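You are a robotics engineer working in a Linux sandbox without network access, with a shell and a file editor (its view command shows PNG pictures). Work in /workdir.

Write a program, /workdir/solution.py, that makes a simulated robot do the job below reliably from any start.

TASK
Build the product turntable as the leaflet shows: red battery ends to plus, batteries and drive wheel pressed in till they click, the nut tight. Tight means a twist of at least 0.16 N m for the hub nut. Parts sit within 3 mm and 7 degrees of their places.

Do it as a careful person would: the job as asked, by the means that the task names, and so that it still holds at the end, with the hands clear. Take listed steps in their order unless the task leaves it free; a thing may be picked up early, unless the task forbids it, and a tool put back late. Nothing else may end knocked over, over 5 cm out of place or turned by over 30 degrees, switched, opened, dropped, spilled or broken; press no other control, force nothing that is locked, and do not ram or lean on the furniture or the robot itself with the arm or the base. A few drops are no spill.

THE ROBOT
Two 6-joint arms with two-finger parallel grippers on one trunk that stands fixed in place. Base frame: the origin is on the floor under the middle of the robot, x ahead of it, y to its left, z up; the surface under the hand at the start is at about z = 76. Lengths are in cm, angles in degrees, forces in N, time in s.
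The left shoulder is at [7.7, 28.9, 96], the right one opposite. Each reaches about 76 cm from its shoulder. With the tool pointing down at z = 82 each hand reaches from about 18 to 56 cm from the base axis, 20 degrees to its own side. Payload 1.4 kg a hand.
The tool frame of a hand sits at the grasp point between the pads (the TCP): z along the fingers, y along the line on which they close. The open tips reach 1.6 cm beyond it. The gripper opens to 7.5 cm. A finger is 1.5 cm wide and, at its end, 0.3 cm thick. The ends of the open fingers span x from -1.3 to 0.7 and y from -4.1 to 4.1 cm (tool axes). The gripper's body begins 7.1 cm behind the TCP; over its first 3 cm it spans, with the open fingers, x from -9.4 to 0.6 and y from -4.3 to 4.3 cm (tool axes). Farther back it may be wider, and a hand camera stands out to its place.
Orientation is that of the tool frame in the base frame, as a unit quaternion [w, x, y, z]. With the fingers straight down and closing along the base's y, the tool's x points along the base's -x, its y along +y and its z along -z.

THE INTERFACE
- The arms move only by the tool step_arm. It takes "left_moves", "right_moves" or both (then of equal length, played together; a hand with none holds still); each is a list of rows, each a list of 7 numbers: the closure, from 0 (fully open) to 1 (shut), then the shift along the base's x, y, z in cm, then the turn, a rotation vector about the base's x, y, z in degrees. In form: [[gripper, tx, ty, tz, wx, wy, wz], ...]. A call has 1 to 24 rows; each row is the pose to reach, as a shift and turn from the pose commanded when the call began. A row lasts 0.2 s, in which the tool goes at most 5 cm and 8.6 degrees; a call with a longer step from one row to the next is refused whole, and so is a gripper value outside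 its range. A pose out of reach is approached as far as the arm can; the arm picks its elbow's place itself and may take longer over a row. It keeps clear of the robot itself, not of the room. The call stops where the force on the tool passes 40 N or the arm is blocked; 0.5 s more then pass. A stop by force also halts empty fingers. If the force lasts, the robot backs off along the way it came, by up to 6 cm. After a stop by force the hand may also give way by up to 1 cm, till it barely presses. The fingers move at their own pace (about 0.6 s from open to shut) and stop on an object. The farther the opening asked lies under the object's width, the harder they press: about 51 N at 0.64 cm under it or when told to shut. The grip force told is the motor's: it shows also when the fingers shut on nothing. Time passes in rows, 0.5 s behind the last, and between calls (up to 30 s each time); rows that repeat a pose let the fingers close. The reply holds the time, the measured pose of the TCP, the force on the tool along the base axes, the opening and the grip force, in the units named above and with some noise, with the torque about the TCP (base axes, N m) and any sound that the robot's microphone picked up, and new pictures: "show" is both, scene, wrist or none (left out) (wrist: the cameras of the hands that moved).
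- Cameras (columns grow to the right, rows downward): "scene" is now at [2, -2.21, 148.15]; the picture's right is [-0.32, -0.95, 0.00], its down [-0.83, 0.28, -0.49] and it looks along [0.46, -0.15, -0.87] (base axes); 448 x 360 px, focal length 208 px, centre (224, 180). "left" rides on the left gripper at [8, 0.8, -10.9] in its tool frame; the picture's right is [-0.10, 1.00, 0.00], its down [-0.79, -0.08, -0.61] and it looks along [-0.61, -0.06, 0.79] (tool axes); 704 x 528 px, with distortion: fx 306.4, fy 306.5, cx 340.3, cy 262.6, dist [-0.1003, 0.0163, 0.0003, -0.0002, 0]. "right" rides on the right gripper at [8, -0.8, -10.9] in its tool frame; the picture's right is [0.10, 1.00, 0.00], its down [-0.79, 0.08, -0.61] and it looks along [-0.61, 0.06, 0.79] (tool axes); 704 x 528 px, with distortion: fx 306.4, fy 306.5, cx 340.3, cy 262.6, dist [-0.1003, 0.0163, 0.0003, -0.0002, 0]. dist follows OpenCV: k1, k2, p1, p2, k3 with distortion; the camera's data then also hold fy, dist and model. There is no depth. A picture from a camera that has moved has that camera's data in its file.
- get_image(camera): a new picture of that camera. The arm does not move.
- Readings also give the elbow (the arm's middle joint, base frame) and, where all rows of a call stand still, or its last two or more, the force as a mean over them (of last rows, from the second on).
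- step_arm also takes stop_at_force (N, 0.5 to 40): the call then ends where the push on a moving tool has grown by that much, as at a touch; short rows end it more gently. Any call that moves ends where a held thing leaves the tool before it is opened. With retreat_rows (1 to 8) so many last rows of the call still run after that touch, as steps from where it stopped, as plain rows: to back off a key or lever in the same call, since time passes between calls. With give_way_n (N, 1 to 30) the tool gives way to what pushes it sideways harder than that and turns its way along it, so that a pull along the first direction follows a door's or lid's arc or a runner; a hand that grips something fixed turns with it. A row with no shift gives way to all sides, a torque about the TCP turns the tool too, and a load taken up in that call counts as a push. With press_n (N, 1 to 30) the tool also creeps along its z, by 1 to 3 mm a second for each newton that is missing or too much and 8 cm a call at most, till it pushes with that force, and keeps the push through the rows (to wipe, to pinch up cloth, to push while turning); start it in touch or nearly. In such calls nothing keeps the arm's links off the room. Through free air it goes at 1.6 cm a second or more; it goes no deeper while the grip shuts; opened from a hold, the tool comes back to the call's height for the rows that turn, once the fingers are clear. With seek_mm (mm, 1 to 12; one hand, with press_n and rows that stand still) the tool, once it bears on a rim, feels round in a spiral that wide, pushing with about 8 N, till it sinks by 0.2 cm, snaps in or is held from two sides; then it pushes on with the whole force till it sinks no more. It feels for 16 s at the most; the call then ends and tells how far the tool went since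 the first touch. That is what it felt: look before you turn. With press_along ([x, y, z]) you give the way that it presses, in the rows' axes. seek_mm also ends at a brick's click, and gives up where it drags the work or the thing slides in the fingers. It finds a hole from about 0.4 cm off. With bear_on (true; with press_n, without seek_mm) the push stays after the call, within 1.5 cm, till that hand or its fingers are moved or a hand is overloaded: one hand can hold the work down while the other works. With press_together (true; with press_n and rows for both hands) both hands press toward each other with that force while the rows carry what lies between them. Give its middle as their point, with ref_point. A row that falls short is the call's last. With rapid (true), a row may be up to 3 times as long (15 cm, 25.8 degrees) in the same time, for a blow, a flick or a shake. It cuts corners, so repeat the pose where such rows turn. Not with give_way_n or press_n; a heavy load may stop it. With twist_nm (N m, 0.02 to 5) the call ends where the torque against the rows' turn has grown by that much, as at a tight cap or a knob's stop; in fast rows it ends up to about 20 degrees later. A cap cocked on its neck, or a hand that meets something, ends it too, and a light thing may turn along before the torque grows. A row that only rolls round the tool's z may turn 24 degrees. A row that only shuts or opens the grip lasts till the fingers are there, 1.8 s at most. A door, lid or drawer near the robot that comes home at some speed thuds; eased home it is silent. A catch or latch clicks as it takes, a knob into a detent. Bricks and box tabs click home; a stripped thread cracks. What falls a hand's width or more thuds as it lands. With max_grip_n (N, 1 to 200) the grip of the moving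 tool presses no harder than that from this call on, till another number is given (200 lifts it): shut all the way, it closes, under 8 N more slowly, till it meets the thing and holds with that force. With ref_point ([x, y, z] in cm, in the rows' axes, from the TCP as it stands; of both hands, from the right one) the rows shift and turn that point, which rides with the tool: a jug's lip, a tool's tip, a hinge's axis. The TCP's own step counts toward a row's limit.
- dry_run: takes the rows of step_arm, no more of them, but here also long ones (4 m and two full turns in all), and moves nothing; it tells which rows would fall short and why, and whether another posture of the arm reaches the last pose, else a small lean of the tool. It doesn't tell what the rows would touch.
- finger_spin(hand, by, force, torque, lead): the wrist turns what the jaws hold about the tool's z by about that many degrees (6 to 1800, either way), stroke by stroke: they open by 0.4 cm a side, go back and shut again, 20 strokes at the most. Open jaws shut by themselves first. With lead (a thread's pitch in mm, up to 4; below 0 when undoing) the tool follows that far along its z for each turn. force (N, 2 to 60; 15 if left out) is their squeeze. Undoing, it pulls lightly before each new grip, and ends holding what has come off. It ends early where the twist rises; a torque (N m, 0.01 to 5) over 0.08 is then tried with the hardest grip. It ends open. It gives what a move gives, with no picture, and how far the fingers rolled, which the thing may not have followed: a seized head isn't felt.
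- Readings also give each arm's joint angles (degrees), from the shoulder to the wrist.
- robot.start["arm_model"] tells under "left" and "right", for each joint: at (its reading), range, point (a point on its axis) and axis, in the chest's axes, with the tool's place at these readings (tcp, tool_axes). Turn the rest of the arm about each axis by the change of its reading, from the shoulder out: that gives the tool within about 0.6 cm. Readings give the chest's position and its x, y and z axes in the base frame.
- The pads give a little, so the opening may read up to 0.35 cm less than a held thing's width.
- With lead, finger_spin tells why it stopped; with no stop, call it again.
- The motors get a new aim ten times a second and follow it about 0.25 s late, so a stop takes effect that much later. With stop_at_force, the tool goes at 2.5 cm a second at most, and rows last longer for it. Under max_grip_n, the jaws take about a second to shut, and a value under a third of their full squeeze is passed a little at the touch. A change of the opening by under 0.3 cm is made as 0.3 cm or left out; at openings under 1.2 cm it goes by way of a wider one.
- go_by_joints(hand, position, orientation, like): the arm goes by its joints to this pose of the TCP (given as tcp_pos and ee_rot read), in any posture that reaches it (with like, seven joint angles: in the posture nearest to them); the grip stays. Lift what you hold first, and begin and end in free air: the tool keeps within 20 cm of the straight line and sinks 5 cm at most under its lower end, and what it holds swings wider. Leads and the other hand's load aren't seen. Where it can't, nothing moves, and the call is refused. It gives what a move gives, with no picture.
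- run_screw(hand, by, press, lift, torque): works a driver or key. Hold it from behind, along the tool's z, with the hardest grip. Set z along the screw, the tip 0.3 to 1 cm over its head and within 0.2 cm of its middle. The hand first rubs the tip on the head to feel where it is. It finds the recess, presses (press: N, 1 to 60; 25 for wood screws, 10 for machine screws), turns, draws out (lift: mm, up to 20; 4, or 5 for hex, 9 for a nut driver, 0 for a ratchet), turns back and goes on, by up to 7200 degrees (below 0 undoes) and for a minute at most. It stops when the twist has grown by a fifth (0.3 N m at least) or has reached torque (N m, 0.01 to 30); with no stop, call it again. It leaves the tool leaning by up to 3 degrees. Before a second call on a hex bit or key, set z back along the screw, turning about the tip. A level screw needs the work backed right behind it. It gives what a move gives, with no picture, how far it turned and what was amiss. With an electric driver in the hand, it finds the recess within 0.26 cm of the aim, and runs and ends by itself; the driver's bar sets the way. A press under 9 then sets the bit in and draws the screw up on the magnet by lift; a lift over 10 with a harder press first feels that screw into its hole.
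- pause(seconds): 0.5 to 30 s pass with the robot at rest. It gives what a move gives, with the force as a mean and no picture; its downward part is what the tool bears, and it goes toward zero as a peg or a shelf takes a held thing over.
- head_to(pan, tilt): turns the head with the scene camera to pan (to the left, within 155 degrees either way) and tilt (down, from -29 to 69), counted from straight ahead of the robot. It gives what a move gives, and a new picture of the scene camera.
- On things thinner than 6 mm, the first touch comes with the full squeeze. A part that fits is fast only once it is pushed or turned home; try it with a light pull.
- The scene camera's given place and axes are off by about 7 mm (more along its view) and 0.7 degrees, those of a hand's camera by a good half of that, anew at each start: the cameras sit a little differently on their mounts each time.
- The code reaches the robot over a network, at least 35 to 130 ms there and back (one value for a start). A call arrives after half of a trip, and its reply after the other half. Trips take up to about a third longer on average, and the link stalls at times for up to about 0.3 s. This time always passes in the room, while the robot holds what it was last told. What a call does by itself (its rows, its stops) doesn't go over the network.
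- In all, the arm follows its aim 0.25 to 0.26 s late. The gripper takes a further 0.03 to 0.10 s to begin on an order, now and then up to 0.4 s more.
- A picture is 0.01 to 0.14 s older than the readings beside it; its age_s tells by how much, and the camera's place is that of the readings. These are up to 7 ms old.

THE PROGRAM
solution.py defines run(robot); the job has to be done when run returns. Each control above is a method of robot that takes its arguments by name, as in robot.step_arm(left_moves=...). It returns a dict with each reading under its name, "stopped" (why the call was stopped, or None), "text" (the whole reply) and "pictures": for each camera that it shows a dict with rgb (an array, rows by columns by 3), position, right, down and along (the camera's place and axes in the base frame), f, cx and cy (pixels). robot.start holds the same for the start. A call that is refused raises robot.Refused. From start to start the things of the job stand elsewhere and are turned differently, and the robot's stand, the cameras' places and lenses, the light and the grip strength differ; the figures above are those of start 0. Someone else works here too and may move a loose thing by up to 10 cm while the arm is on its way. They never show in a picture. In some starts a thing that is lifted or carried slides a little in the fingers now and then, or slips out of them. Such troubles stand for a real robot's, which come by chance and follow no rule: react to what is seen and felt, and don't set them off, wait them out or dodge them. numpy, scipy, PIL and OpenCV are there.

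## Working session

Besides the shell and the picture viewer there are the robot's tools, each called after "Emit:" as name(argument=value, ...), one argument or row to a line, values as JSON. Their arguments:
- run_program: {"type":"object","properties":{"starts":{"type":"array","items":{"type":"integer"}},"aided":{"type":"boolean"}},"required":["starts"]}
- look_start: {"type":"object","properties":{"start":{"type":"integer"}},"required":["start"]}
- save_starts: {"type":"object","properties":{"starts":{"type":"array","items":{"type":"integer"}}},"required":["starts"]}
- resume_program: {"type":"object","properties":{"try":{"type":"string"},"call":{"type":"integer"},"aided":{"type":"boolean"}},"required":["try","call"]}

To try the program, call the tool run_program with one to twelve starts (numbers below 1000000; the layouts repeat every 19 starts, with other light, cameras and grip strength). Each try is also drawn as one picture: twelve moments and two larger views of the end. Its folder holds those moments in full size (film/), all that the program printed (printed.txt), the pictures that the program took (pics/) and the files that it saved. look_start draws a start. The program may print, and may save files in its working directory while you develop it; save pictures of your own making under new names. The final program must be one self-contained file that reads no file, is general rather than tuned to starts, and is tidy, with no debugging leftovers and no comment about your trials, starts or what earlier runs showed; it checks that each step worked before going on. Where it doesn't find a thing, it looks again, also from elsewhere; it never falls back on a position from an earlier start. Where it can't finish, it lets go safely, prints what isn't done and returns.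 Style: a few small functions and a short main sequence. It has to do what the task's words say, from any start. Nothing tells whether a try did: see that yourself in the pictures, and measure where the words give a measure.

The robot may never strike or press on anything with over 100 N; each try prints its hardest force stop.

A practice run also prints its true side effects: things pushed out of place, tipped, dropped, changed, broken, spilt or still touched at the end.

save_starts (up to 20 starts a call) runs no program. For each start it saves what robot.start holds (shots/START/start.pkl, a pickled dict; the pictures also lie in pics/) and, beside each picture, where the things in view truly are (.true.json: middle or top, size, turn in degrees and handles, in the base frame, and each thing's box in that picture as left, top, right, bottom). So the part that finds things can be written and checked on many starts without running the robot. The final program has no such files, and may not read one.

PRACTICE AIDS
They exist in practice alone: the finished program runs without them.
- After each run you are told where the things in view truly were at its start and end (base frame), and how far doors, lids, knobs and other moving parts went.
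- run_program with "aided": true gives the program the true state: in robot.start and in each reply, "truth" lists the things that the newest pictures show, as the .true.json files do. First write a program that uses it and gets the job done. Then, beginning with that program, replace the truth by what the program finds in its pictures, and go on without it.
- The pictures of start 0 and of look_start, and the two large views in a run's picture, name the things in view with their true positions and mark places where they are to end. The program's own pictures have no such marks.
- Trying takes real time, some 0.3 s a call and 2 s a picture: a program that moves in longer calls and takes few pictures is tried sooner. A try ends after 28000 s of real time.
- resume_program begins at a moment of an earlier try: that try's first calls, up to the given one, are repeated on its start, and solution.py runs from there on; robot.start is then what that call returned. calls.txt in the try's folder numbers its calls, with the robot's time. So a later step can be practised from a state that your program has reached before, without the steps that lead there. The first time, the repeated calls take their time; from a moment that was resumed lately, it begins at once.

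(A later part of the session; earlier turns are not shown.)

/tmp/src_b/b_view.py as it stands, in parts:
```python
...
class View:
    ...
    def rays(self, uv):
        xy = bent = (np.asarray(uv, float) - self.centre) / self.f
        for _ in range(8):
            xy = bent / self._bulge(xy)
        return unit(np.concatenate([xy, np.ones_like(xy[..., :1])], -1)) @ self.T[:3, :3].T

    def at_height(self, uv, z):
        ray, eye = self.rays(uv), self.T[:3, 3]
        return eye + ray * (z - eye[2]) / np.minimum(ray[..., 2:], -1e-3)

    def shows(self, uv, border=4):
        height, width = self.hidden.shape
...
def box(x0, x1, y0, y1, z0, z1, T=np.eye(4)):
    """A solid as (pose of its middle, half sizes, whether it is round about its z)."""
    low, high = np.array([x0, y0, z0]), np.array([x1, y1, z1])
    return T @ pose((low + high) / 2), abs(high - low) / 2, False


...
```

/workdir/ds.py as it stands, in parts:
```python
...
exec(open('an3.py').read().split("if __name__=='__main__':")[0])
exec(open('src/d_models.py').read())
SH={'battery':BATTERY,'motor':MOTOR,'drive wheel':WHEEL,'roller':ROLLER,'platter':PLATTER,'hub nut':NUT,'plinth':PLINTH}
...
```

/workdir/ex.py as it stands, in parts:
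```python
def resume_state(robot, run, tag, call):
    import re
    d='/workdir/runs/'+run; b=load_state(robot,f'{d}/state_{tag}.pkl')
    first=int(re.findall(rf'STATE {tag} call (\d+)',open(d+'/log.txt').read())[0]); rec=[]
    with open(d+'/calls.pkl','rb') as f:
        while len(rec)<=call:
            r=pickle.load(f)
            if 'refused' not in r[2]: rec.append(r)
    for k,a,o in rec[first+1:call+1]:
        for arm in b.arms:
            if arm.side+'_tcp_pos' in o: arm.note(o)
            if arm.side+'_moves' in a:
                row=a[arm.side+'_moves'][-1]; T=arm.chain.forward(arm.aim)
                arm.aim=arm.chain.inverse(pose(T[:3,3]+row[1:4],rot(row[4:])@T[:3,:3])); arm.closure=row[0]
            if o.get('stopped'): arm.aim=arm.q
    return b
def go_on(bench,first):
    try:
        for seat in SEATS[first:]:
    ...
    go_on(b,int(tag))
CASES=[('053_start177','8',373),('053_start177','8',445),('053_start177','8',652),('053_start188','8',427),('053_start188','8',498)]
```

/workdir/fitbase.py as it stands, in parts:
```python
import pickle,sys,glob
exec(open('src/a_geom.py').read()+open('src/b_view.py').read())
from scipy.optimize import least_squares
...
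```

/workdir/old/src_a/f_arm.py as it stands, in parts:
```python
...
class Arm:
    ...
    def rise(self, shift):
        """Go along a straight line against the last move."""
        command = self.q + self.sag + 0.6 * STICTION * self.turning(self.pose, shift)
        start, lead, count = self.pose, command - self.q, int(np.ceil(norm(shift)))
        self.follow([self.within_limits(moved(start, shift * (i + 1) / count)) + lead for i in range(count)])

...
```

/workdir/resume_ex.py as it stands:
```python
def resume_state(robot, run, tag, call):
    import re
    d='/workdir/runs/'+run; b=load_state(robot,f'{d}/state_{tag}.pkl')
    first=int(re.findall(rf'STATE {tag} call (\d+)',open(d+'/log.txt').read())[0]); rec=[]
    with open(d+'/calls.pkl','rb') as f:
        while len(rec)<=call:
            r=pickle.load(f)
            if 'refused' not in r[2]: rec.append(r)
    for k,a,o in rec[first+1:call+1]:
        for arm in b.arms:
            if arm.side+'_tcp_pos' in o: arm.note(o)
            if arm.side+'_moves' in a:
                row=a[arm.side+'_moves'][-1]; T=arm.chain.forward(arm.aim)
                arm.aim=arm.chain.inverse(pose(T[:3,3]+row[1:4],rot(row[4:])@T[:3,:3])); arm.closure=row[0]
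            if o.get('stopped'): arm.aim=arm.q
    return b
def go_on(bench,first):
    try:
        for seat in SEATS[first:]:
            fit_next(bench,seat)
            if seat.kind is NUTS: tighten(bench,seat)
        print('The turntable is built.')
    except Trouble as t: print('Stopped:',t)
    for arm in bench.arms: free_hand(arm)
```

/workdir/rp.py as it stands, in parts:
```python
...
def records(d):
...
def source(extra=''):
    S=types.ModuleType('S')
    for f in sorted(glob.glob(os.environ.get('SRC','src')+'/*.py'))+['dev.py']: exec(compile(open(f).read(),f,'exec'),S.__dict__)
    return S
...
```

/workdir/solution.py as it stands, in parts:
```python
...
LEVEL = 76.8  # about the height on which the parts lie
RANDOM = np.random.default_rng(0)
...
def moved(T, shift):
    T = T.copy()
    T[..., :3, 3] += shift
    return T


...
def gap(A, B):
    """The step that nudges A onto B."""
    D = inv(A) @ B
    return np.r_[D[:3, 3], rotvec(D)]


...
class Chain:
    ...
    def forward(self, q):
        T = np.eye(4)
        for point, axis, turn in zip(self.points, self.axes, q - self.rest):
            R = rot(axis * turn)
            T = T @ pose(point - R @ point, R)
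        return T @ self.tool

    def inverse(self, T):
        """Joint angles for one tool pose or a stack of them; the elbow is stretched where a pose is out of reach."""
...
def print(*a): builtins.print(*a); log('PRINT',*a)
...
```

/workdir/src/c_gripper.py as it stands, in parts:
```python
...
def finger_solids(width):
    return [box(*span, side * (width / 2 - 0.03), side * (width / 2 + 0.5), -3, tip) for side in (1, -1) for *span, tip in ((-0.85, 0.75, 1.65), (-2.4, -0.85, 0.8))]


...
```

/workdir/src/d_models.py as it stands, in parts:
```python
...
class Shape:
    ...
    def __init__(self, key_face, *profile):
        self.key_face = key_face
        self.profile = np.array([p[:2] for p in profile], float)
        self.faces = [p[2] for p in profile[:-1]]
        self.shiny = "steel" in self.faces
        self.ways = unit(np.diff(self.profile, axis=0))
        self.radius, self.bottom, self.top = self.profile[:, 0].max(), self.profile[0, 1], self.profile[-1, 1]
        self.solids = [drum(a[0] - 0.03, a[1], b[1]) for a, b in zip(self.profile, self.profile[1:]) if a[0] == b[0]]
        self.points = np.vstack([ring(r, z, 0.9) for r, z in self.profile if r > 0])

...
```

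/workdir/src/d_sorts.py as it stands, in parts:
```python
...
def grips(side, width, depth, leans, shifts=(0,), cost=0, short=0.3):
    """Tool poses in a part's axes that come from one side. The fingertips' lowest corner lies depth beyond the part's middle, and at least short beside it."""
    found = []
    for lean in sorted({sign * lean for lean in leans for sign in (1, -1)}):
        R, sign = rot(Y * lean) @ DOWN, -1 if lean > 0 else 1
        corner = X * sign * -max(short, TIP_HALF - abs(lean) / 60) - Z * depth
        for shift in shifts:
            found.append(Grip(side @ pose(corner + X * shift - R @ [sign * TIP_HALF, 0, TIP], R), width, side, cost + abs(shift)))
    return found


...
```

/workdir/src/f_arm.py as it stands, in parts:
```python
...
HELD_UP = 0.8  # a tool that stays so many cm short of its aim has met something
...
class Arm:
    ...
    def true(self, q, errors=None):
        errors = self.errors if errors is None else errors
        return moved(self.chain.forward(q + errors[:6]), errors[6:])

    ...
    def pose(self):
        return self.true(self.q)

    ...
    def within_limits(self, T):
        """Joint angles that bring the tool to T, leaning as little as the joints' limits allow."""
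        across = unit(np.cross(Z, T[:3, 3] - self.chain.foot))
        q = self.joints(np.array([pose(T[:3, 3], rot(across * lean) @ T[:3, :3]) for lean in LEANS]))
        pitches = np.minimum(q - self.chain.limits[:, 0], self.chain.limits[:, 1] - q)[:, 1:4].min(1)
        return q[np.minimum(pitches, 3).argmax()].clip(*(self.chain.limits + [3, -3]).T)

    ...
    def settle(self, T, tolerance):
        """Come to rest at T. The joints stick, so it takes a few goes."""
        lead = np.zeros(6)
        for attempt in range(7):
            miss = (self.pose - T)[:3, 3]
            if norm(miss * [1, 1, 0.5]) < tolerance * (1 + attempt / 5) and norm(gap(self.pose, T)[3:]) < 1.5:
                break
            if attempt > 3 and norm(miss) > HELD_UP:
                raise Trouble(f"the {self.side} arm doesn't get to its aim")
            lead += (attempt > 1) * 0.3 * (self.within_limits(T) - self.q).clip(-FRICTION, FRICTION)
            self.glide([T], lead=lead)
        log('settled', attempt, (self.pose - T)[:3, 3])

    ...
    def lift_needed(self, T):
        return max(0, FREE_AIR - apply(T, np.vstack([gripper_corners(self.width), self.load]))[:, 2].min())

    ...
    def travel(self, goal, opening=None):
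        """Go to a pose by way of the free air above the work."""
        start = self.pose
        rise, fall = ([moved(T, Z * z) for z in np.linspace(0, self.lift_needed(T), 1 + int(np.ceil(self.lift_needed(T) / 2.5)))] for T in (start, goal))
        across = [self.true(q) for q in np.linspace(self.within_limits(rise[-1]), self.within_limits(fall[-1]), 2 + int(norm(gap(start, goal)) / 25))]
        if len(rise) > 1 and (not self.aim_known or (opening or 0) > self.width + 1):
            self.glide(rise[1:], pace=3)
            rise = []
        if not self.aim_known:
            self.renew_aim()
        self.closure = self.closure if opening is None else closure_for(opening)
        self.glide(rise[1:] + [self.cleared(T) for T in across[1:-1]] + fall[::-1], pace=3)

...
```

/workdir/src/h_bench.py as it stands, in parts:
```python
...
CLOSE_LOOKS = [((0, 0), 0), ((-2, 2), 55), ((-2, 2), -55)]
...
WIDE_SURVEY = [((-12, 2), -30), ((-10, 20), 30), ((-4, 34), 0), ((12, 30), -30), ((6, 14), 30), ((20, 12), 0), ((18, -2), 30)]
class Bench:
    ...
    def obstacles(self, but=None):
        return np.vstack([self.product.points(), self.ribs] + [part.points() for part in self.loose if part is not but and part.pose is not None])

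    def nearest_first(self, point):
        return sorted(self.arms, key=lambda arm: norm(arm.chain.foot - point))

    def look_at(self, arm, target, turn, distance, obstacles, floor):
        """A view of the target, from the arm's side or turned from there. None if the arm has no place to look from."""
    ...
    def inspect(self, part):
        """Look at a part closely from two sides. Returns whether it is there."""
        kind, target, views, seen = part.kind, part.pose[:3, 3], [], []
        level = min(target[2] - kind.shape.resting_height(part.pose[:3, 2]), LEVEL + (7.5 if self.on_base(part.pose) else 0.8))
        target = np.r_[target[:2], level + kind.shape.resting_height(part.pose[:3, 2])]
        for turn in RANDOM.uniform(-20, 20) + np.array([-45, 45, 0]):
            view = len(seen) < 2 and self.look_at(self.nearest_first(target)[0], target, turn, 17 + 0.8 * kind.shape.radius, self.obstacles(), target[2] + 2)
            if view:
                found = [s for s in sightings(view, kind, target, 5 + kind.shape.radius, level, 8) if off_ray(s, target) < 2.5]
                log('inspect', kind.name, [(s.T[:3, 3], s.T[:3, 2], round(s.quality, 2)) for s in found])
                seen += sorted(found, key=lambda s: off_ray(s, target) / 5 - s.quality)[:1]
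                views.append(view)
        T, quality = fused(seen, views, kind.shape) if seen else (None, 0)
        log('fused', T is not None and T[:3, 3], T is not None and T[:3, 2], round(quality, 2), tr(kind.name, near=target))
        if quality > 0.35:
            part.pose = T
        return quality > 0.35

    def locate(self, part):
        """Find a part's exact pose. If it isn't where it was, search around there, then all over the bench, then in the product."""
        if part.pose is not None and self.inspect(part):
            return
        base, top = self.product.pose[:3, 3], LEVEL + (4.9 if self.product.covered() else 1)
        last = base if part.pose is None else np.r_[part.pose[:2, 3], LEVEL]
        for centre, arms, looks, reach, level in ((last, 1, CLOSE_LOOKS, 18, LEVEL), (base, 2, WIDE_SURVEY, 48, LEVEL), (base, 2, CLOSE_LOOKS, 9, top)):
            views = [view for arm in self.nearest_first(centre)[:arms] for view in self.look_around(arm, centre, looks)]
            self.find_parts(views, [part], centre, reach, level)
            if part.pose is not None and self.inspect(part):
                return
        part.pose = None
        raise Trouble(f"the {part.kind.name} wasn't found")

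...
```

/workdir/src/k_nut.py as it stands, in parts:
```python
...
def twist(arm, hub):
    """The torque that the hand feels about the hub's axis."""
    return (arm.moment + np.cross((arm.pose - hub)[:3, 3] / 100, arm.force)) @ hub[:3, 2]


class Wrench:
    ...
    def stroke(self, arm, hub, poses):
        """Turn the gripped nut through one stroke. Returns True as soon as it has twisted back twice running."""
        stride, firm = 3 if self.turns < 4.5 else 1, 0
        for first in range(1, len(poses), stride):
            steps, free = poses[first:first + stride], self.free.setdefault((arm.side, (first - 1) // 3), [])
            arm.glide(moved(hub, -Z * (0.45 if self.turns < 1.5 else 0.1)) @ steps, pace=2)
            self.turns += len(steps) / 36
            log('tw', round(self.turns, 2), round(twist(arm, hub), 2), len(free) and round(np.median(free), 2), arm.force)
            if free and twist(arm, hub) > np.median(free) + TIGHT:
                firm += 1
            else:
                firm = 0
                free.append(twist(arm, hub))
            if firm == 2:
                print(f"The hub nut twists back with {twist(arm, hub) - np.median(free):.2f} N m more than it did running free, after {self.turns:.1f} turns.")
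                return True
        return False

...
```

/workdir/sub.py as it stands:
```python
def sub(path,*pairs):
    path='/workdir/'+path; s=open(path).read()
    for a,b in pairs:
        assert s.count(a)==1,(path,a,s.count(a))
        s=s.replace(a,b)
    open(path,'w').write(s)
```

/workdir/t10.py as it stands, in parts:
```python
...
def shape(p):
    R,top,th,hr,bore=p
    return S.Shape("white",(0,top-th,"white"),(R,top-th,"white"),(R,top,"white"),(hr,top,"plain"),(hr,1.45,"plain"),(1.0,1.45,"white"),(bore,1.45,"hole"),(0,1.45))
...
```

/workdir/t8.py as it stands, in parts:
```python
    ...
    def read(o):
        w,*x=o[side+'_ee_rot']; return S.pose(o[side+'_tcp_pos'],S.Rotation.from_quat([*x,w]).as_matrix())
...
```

```bash
cd /workdir && python3 - <<'E'
from sub import sub
sub('src/f_arm.py',
('''            if attempt > 3 and norm(miss) > HELD_UP:
''','''            if attempt > 3 and norm(miss) > HELD_UP:
                self.aim_known = False
'''))
sub('resume_ex.py',
('''            if o.get('stopped'): arm.aim=arm.q
''','''            if o.get('stopped'): arm.aim=arm.q
            if k=='go_by_joints' and a['hand']==arm.side:
                w,*xyz=a['orientation']; arm.aim=arm.chain.inverse(pose(a['position'],Rotation.from_quat([*xyz,w]).as_matrix()))
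'''))
E
python3 - <<'E'
import sys; sys.path.insert(0,'/workdir')
import os; os.chdir('/workdir')
from dv import *
S=source(); rec=records('runs/053_start188')
exec(open('resume_ex.py').read().replace("            if k=='go_by_joints'","            if 0 and k=='go_by_joints'"),S.__dict__); a=S.resume_state(None,'053_start188','8',427).arms[1]
exec(open('resume_ex.py').read(),S.__dict__); b=S.resume_state(None,'053_start188','8',427).arms[1]
print('command as the resume tool had it, against the right one:',S.gap(a.chain.forward(a.aim),b.chain.forward(b.aim)))
E
cp ex.py ex_resume_cases.py; : > ex.py
cat > final.py <<'E'
"""final.py [out] : the clean one-file build"""
import glob,re,ast,sys
head='''"""Builds the product turntable: batteries, motor, drive wheel, rollers, platter, hub nut and plinth, in the leaflet's order.

The arms calibrate themselves on the turntable's base, and find the parts by fitting their shapes to the hand cameras' pictures.
Each part is taken, held over its seat by eye, felt into it, and then checked by its click or by eye. The nut is turned till it
twists back. Lengths are in cm and angles in degrees; a pose is a 4 x 4 matrix, most often named T.
"""
'''
text=head+''.join(open(f).read() for f in sorted(glob.glob('src/*.py')))
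text=''.join(l for l in text.splitlines(True) if not re.match(r'\s*log\(',l))
tree=ast.parse(text); assert not re.search(r'(?<![\w.])(log|tr|rel_truth)\(',text)
used=[n.id for n in ast.walk(tree) if isinstance(n,ast.Name) and isinstance(n.ctx,ast.Load)]+[n.attr for n in ast.walk(tree) if isinstance(n,ast.Attribute) and isinstance(n.ctx,ast.Load)]
for n in ast.walk(tree):
    if isinstance(n,(ast.FunctionDef,ast.ClassDef)) and n.name not in used and not n.name.startswith('__') and n.name!='run': print('unused def',n.name)
    if isinstance(n,(ast.Import,ast.ImportFrom)):
        for a in n.names:
            if (a.asname or a.name) not in used: print('unused import',a.name)
    if isinstance(n,ast.Attribute) and isinstance(n.ctx,ast.Store) and n.attr not in used: print('unused attr',n.attr)
    if isinstance(n,ast.FunctionDef):
        loads={m.id for m in ast.walk(n) if isinstance(m,ast.Name) and isinstance(m.ctx,ast.Load)}
        for m in {m.id for m in ast.walk(n) if isinstance(m,ast.Name) and isinstance(m.ctx,ast.Store)}|{a.arg for a in n.args.args}:
            if m not in loads and m not in('_','self'): print('unused local',n.name,m)
for n in tree.body:
    if isinstance(n,ast.Assign):
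        for m in ast.walk(n):
            if isinstance(m,ast.Name) and isinstance(m.ctx,ast.Store) and m.id not in used: print('unused global',m.id)
import builtins
stores={n.id for n in ast.walk(tree) if isinstance(n,ast.Name) and isinstance(n.ctx,ast.Store)}|{n.name for n in ast.walk(tree) if isinstance(n,(ast.FunctionDef,ast.ClassDef,ast.ExceptHandler))}|{n.arg for n in ast.walk(tree) if isinstance(n,ast.arg)}|{a.asname or a.name for n in ast.walk(tree) if isinstance(n,(ast.Import,ast.ImportFrom)) for a in n.names}
print('undefined',{n.id for n in ast.walk(tree) if isinstance(n,ast.Name) and n.id not in stores and not hasattr(builtins,n.id)})
print(len(text.splitlines()),'lines; longest',max(map(len,text.splitlines())))
open(sys.argv[1] if len(sys.argv)>1 else 'solution.py','w').write(text)
E
python3 final.py /tmp/f.py; awk 'length>150 {print FILENAME": "FNR": "length}' /tmp/f.py; grep -n -E '#' /tmp/f.py | cut -c1-170 | head -50
```

```text
command as the resume tool had it, against the right one: [ 0.14 -0.1   0.81 -1.1  -0.62 -0.12]
unused def at_height
unused attr bottom
undefined set()
1739 lines; longest 165
/tmp/f.py: 381: 165
/tmp/f.py: 549: 159
/tmp/f.py: 936: 153
/tmp/f.py: 1169: 157
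/tmp/f.py: 1185: 152
/tmp/f.py: 1642: 159
19:LEVEL = 76.8  # about the height on which the parts lie
23:# ---------------------------------------------------------------- geometry
99:# ---------------------------------------------------------------- pictures and edge fitting
101:# A colour is the RGB direction in which a face stands out from what lies around it.
292:# ---------------------------------------------------------------- the arms
346:# ---------------------------------------------------------------- the gripper
350:# A finger's outline as its camera sees it, in tool axes, with y counted from the finger's inner face.
400:# ---------------------------------------------------------------- the parts
402:# For each kind of face: how its edges stand out (None: they don't), and the tint that it passes by a threshold.
535:# ---------------------------------------------------------------- how each kind of part is found, held and fitted
537:# The patch of colour by which a part is first noticed: where it lies along the part's axis and over the table, and how far off it may lead.
540:# postures: the ways that its axis may point as it lies about. rests: those in which it may be let go; from a leaning one it tips over.
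542:# funnel: pairs of how far a part misses its seat and how high over it it is held up then. press: the most N that a click takes.
543:# side: the only side by which it can be held in there. doubt: how far off it may be seen, across and along the camera's ray.
589:# The parts in the order in which they are told apart: the plainest to see first.
591:# The leaflet's steps.
604:        self.failures = np.zeros(2 * len(kind.grips))  # for each arm and grip
610:# ---------------------------------------------------------------- finding things
613:BOARDS = [(np.array([56, 29]), [1, 0.3, -1]), (np.array([22, 7]), [1, -1.15, 0])]  # sizes and tints
775:# ---------------------------------------------------------------- moving an arm
777:# A joint's command has to lead it by so many times the way that it is to go, and by so many degrees at the most.
779:STIFFNESS = np.array([1.4, 1.4, 1.4, 0.18, 0.2, 0.18])  # N m for each degree of lead
780:HELD_UP = 0.8  # a tool that stays so many cm short of its aim has met something
782:PLATFORM_FRONT, PLATFORM_TOP = 17.6, 86.6  # what the arms stand on
994:# ---------------------------------------------------------------- calibration
1057:# ---------------------------------------------------------------- knowing where things are
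1059:# What a camera looks at, as an offset from a centre (mirrored for the right arm), and by how much it turns for it.
1238:# ---------------------------------------------------------------- choosing arm and grip
1240:ROOM, LEAST_ROOM = 1.2, 0.6  # how much wider than a part the fingers open to take it and to let it go
1241:RELAY = 6  # the cost of setting a part down on the way
1306:# ---------------------------------------------------------------- taking, carrying and fitting a part
1590:# ---------------------------------------------------------------- tightening the nut
1669:# ---------------------------------------------------------------- the job
```

```bash
cd /workdir && python3 - <<'E'
from sub import sub
sub('src/b_view.py',
('''    def at_height(self, uv, z):
        ray, eye = self.rays(uv), self.T[:3, 3]
        return eye + ray * (z - eye[2]) / np.minimum(ray[..., 2:], -1e-3)

''',''))
sub('src/d_models.py',
('''        self.radius, self.bottom, self.top = self.profile[:, 0].max(), self.profile[0, 1], self.profile[-1, 1]''','''        self.radius, self.top = self.profile.max(0)'''))
sub('src/c_gripper.py',
('''    return [box(*span, side * (width / 2 - 0.03), side * (width / 2 + 0.5), -3, tip) for side in (1, -1) for *span, tip in ((-0.85, 0.75, 1.65), (-2.4, -0.85, 0.8))]''',
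'''    return [box(*span, side * (width / 2 - 0.03), side * (width / 2 + 0.5), -3, tip)
            for side in (1, -1) for *span, tip in ((-0.85, 0.75, 1.65), (-2.4, -0.85, 0.8))]'''))
sub('src/d_sorts.py',
('''    """Tool poses in a part's axes that come from one side. The fingertips' lowest corner lies depth beyond the part's middle, and at least short beside it."""''',
'''    """Tool poses in a part's axes that come from one side.
    The fingertips' lowest corner lies depth beyond the part's middle, and at least short beside it."""'''))
sub('src/f_arm.py',
('''        rise, fall = ([moved(T, Z * z) for z in np.linspace(0, self.lift_needed(T), 1 + int(np.ceil(self.lift_needed(T) / 2.5)))] for T in (start, goal))
        across = [self.true(q) for q in np.linspace(self.within_limits(rise[-1]), self.within_limits(fall[-1]), 2 + int(norm(gap(start, goal)) / 25))]
''','''        rise, fall = ([moved(T, Z * z) for z in np.linspace(0, self.lift_needed(T), 1 + int(np.ceil(self.lift_needed(T) / 2.5)))]
                      for T in (start, goal))
        ends = self.within_limits(rise[-1]), self.within_limits(fall[-1])
        across = [self.true(q) for q in np.linspace(*ends, 2 + int(norm(gap(start, goal)) / 25))]
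'''))
sub('src/h_bench.py',
('''        for turn in RANDOM.uniform(-20, 20) + np.array([-45, 45, 0]):
            view = len(seen) < 2 and self.look_at(self.nearest_first(target)[0], target, turn, 17 + 0.8 * kind.shape.radius, self.obstacles(), target[2] + 2)
''','''        arm = self.nearest_first(target)[0]
        for turn in RANDOM.uniform(-20, 20) + np.array([-45, 45, 0]):
            view = len(seen) < 2 and self.look_at(arm, target, turn, 17 + 0.8 * kind.shape.radius, self.obstacles(), target[2] + 2)
'''),
('''        last = base if part.pose is None else np.r_[part.pose[:2, 3], LEVEL]
        for centre, arms, looks, reach, level in ((last, 1, CLOSE_LOOKS, 18, LEVEL), (base, 2, WIDE_SURVEY, 48, LEVEL), (base, 2, CLOSE_LOOKS, 9, top)):
''','''        last = base if part.pose is None else np.r_[part.pose[:2, 3], LEVEL]
        searches = (last, 1, CLOSE_LOOKS, 18, LEVEL), (base, 2, WIDE_SURVEY, 48, LEVEL), (base, 2, CLOSE_LOOKS, 9, top)
        for centre, arms, looks, reach, level in searches:
'''))
sub('src/k_nut.py',
('''                print(f"The hub nut twists back with {twist(arm, hub) - np.median(free):.2f} N m more than it did running free, after {self.turns:.1f} turns.")
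''','''                more = twist(arm, hub) - np.median(free)
                print(f"The hub nut twists back with {more:.2f} N m more than it did running free, after {self.turns:.1f} turns.")
'''))
E
grep -n "bottom\|at_height" src/*.py; python3 final.py && python3 -c "
import solution as S
print([(k.name,k.shape.radius,k.shape.top) for k in S.PARTS])" && cp solution.py old/final_056.py && cp -r src old/src_056
```

```text
src/d_models.py:13:    """A solid of revolution about z. Its profile runs from the bottom to the top as (radius, height, the face that follows)."""
undefined set()
1742 lines; longest 150
[('platter', np.float64(8.5), np.float64(1.45)), ('plinth', np.float64(2.7), np.float64(2.15)), ('drive wheel', np.float64(1.35), np.float64(0.55)), ('battery', np.float64(0.7), np.float64(2.4)), ('battery', np.float64(0.7), np.float64(2.4)), ('roller', np.float64(1.0), np.float64(0.9)), ('roller', np.float64(1.0), np.float64(0.9)), ('roller', np.float64(1.0), np.float64(0.9)), ('motor', np.float64(1.25), np.float64(2.25)), ('hub nut', np.float64(1.46), np.float64(0.75))]
```

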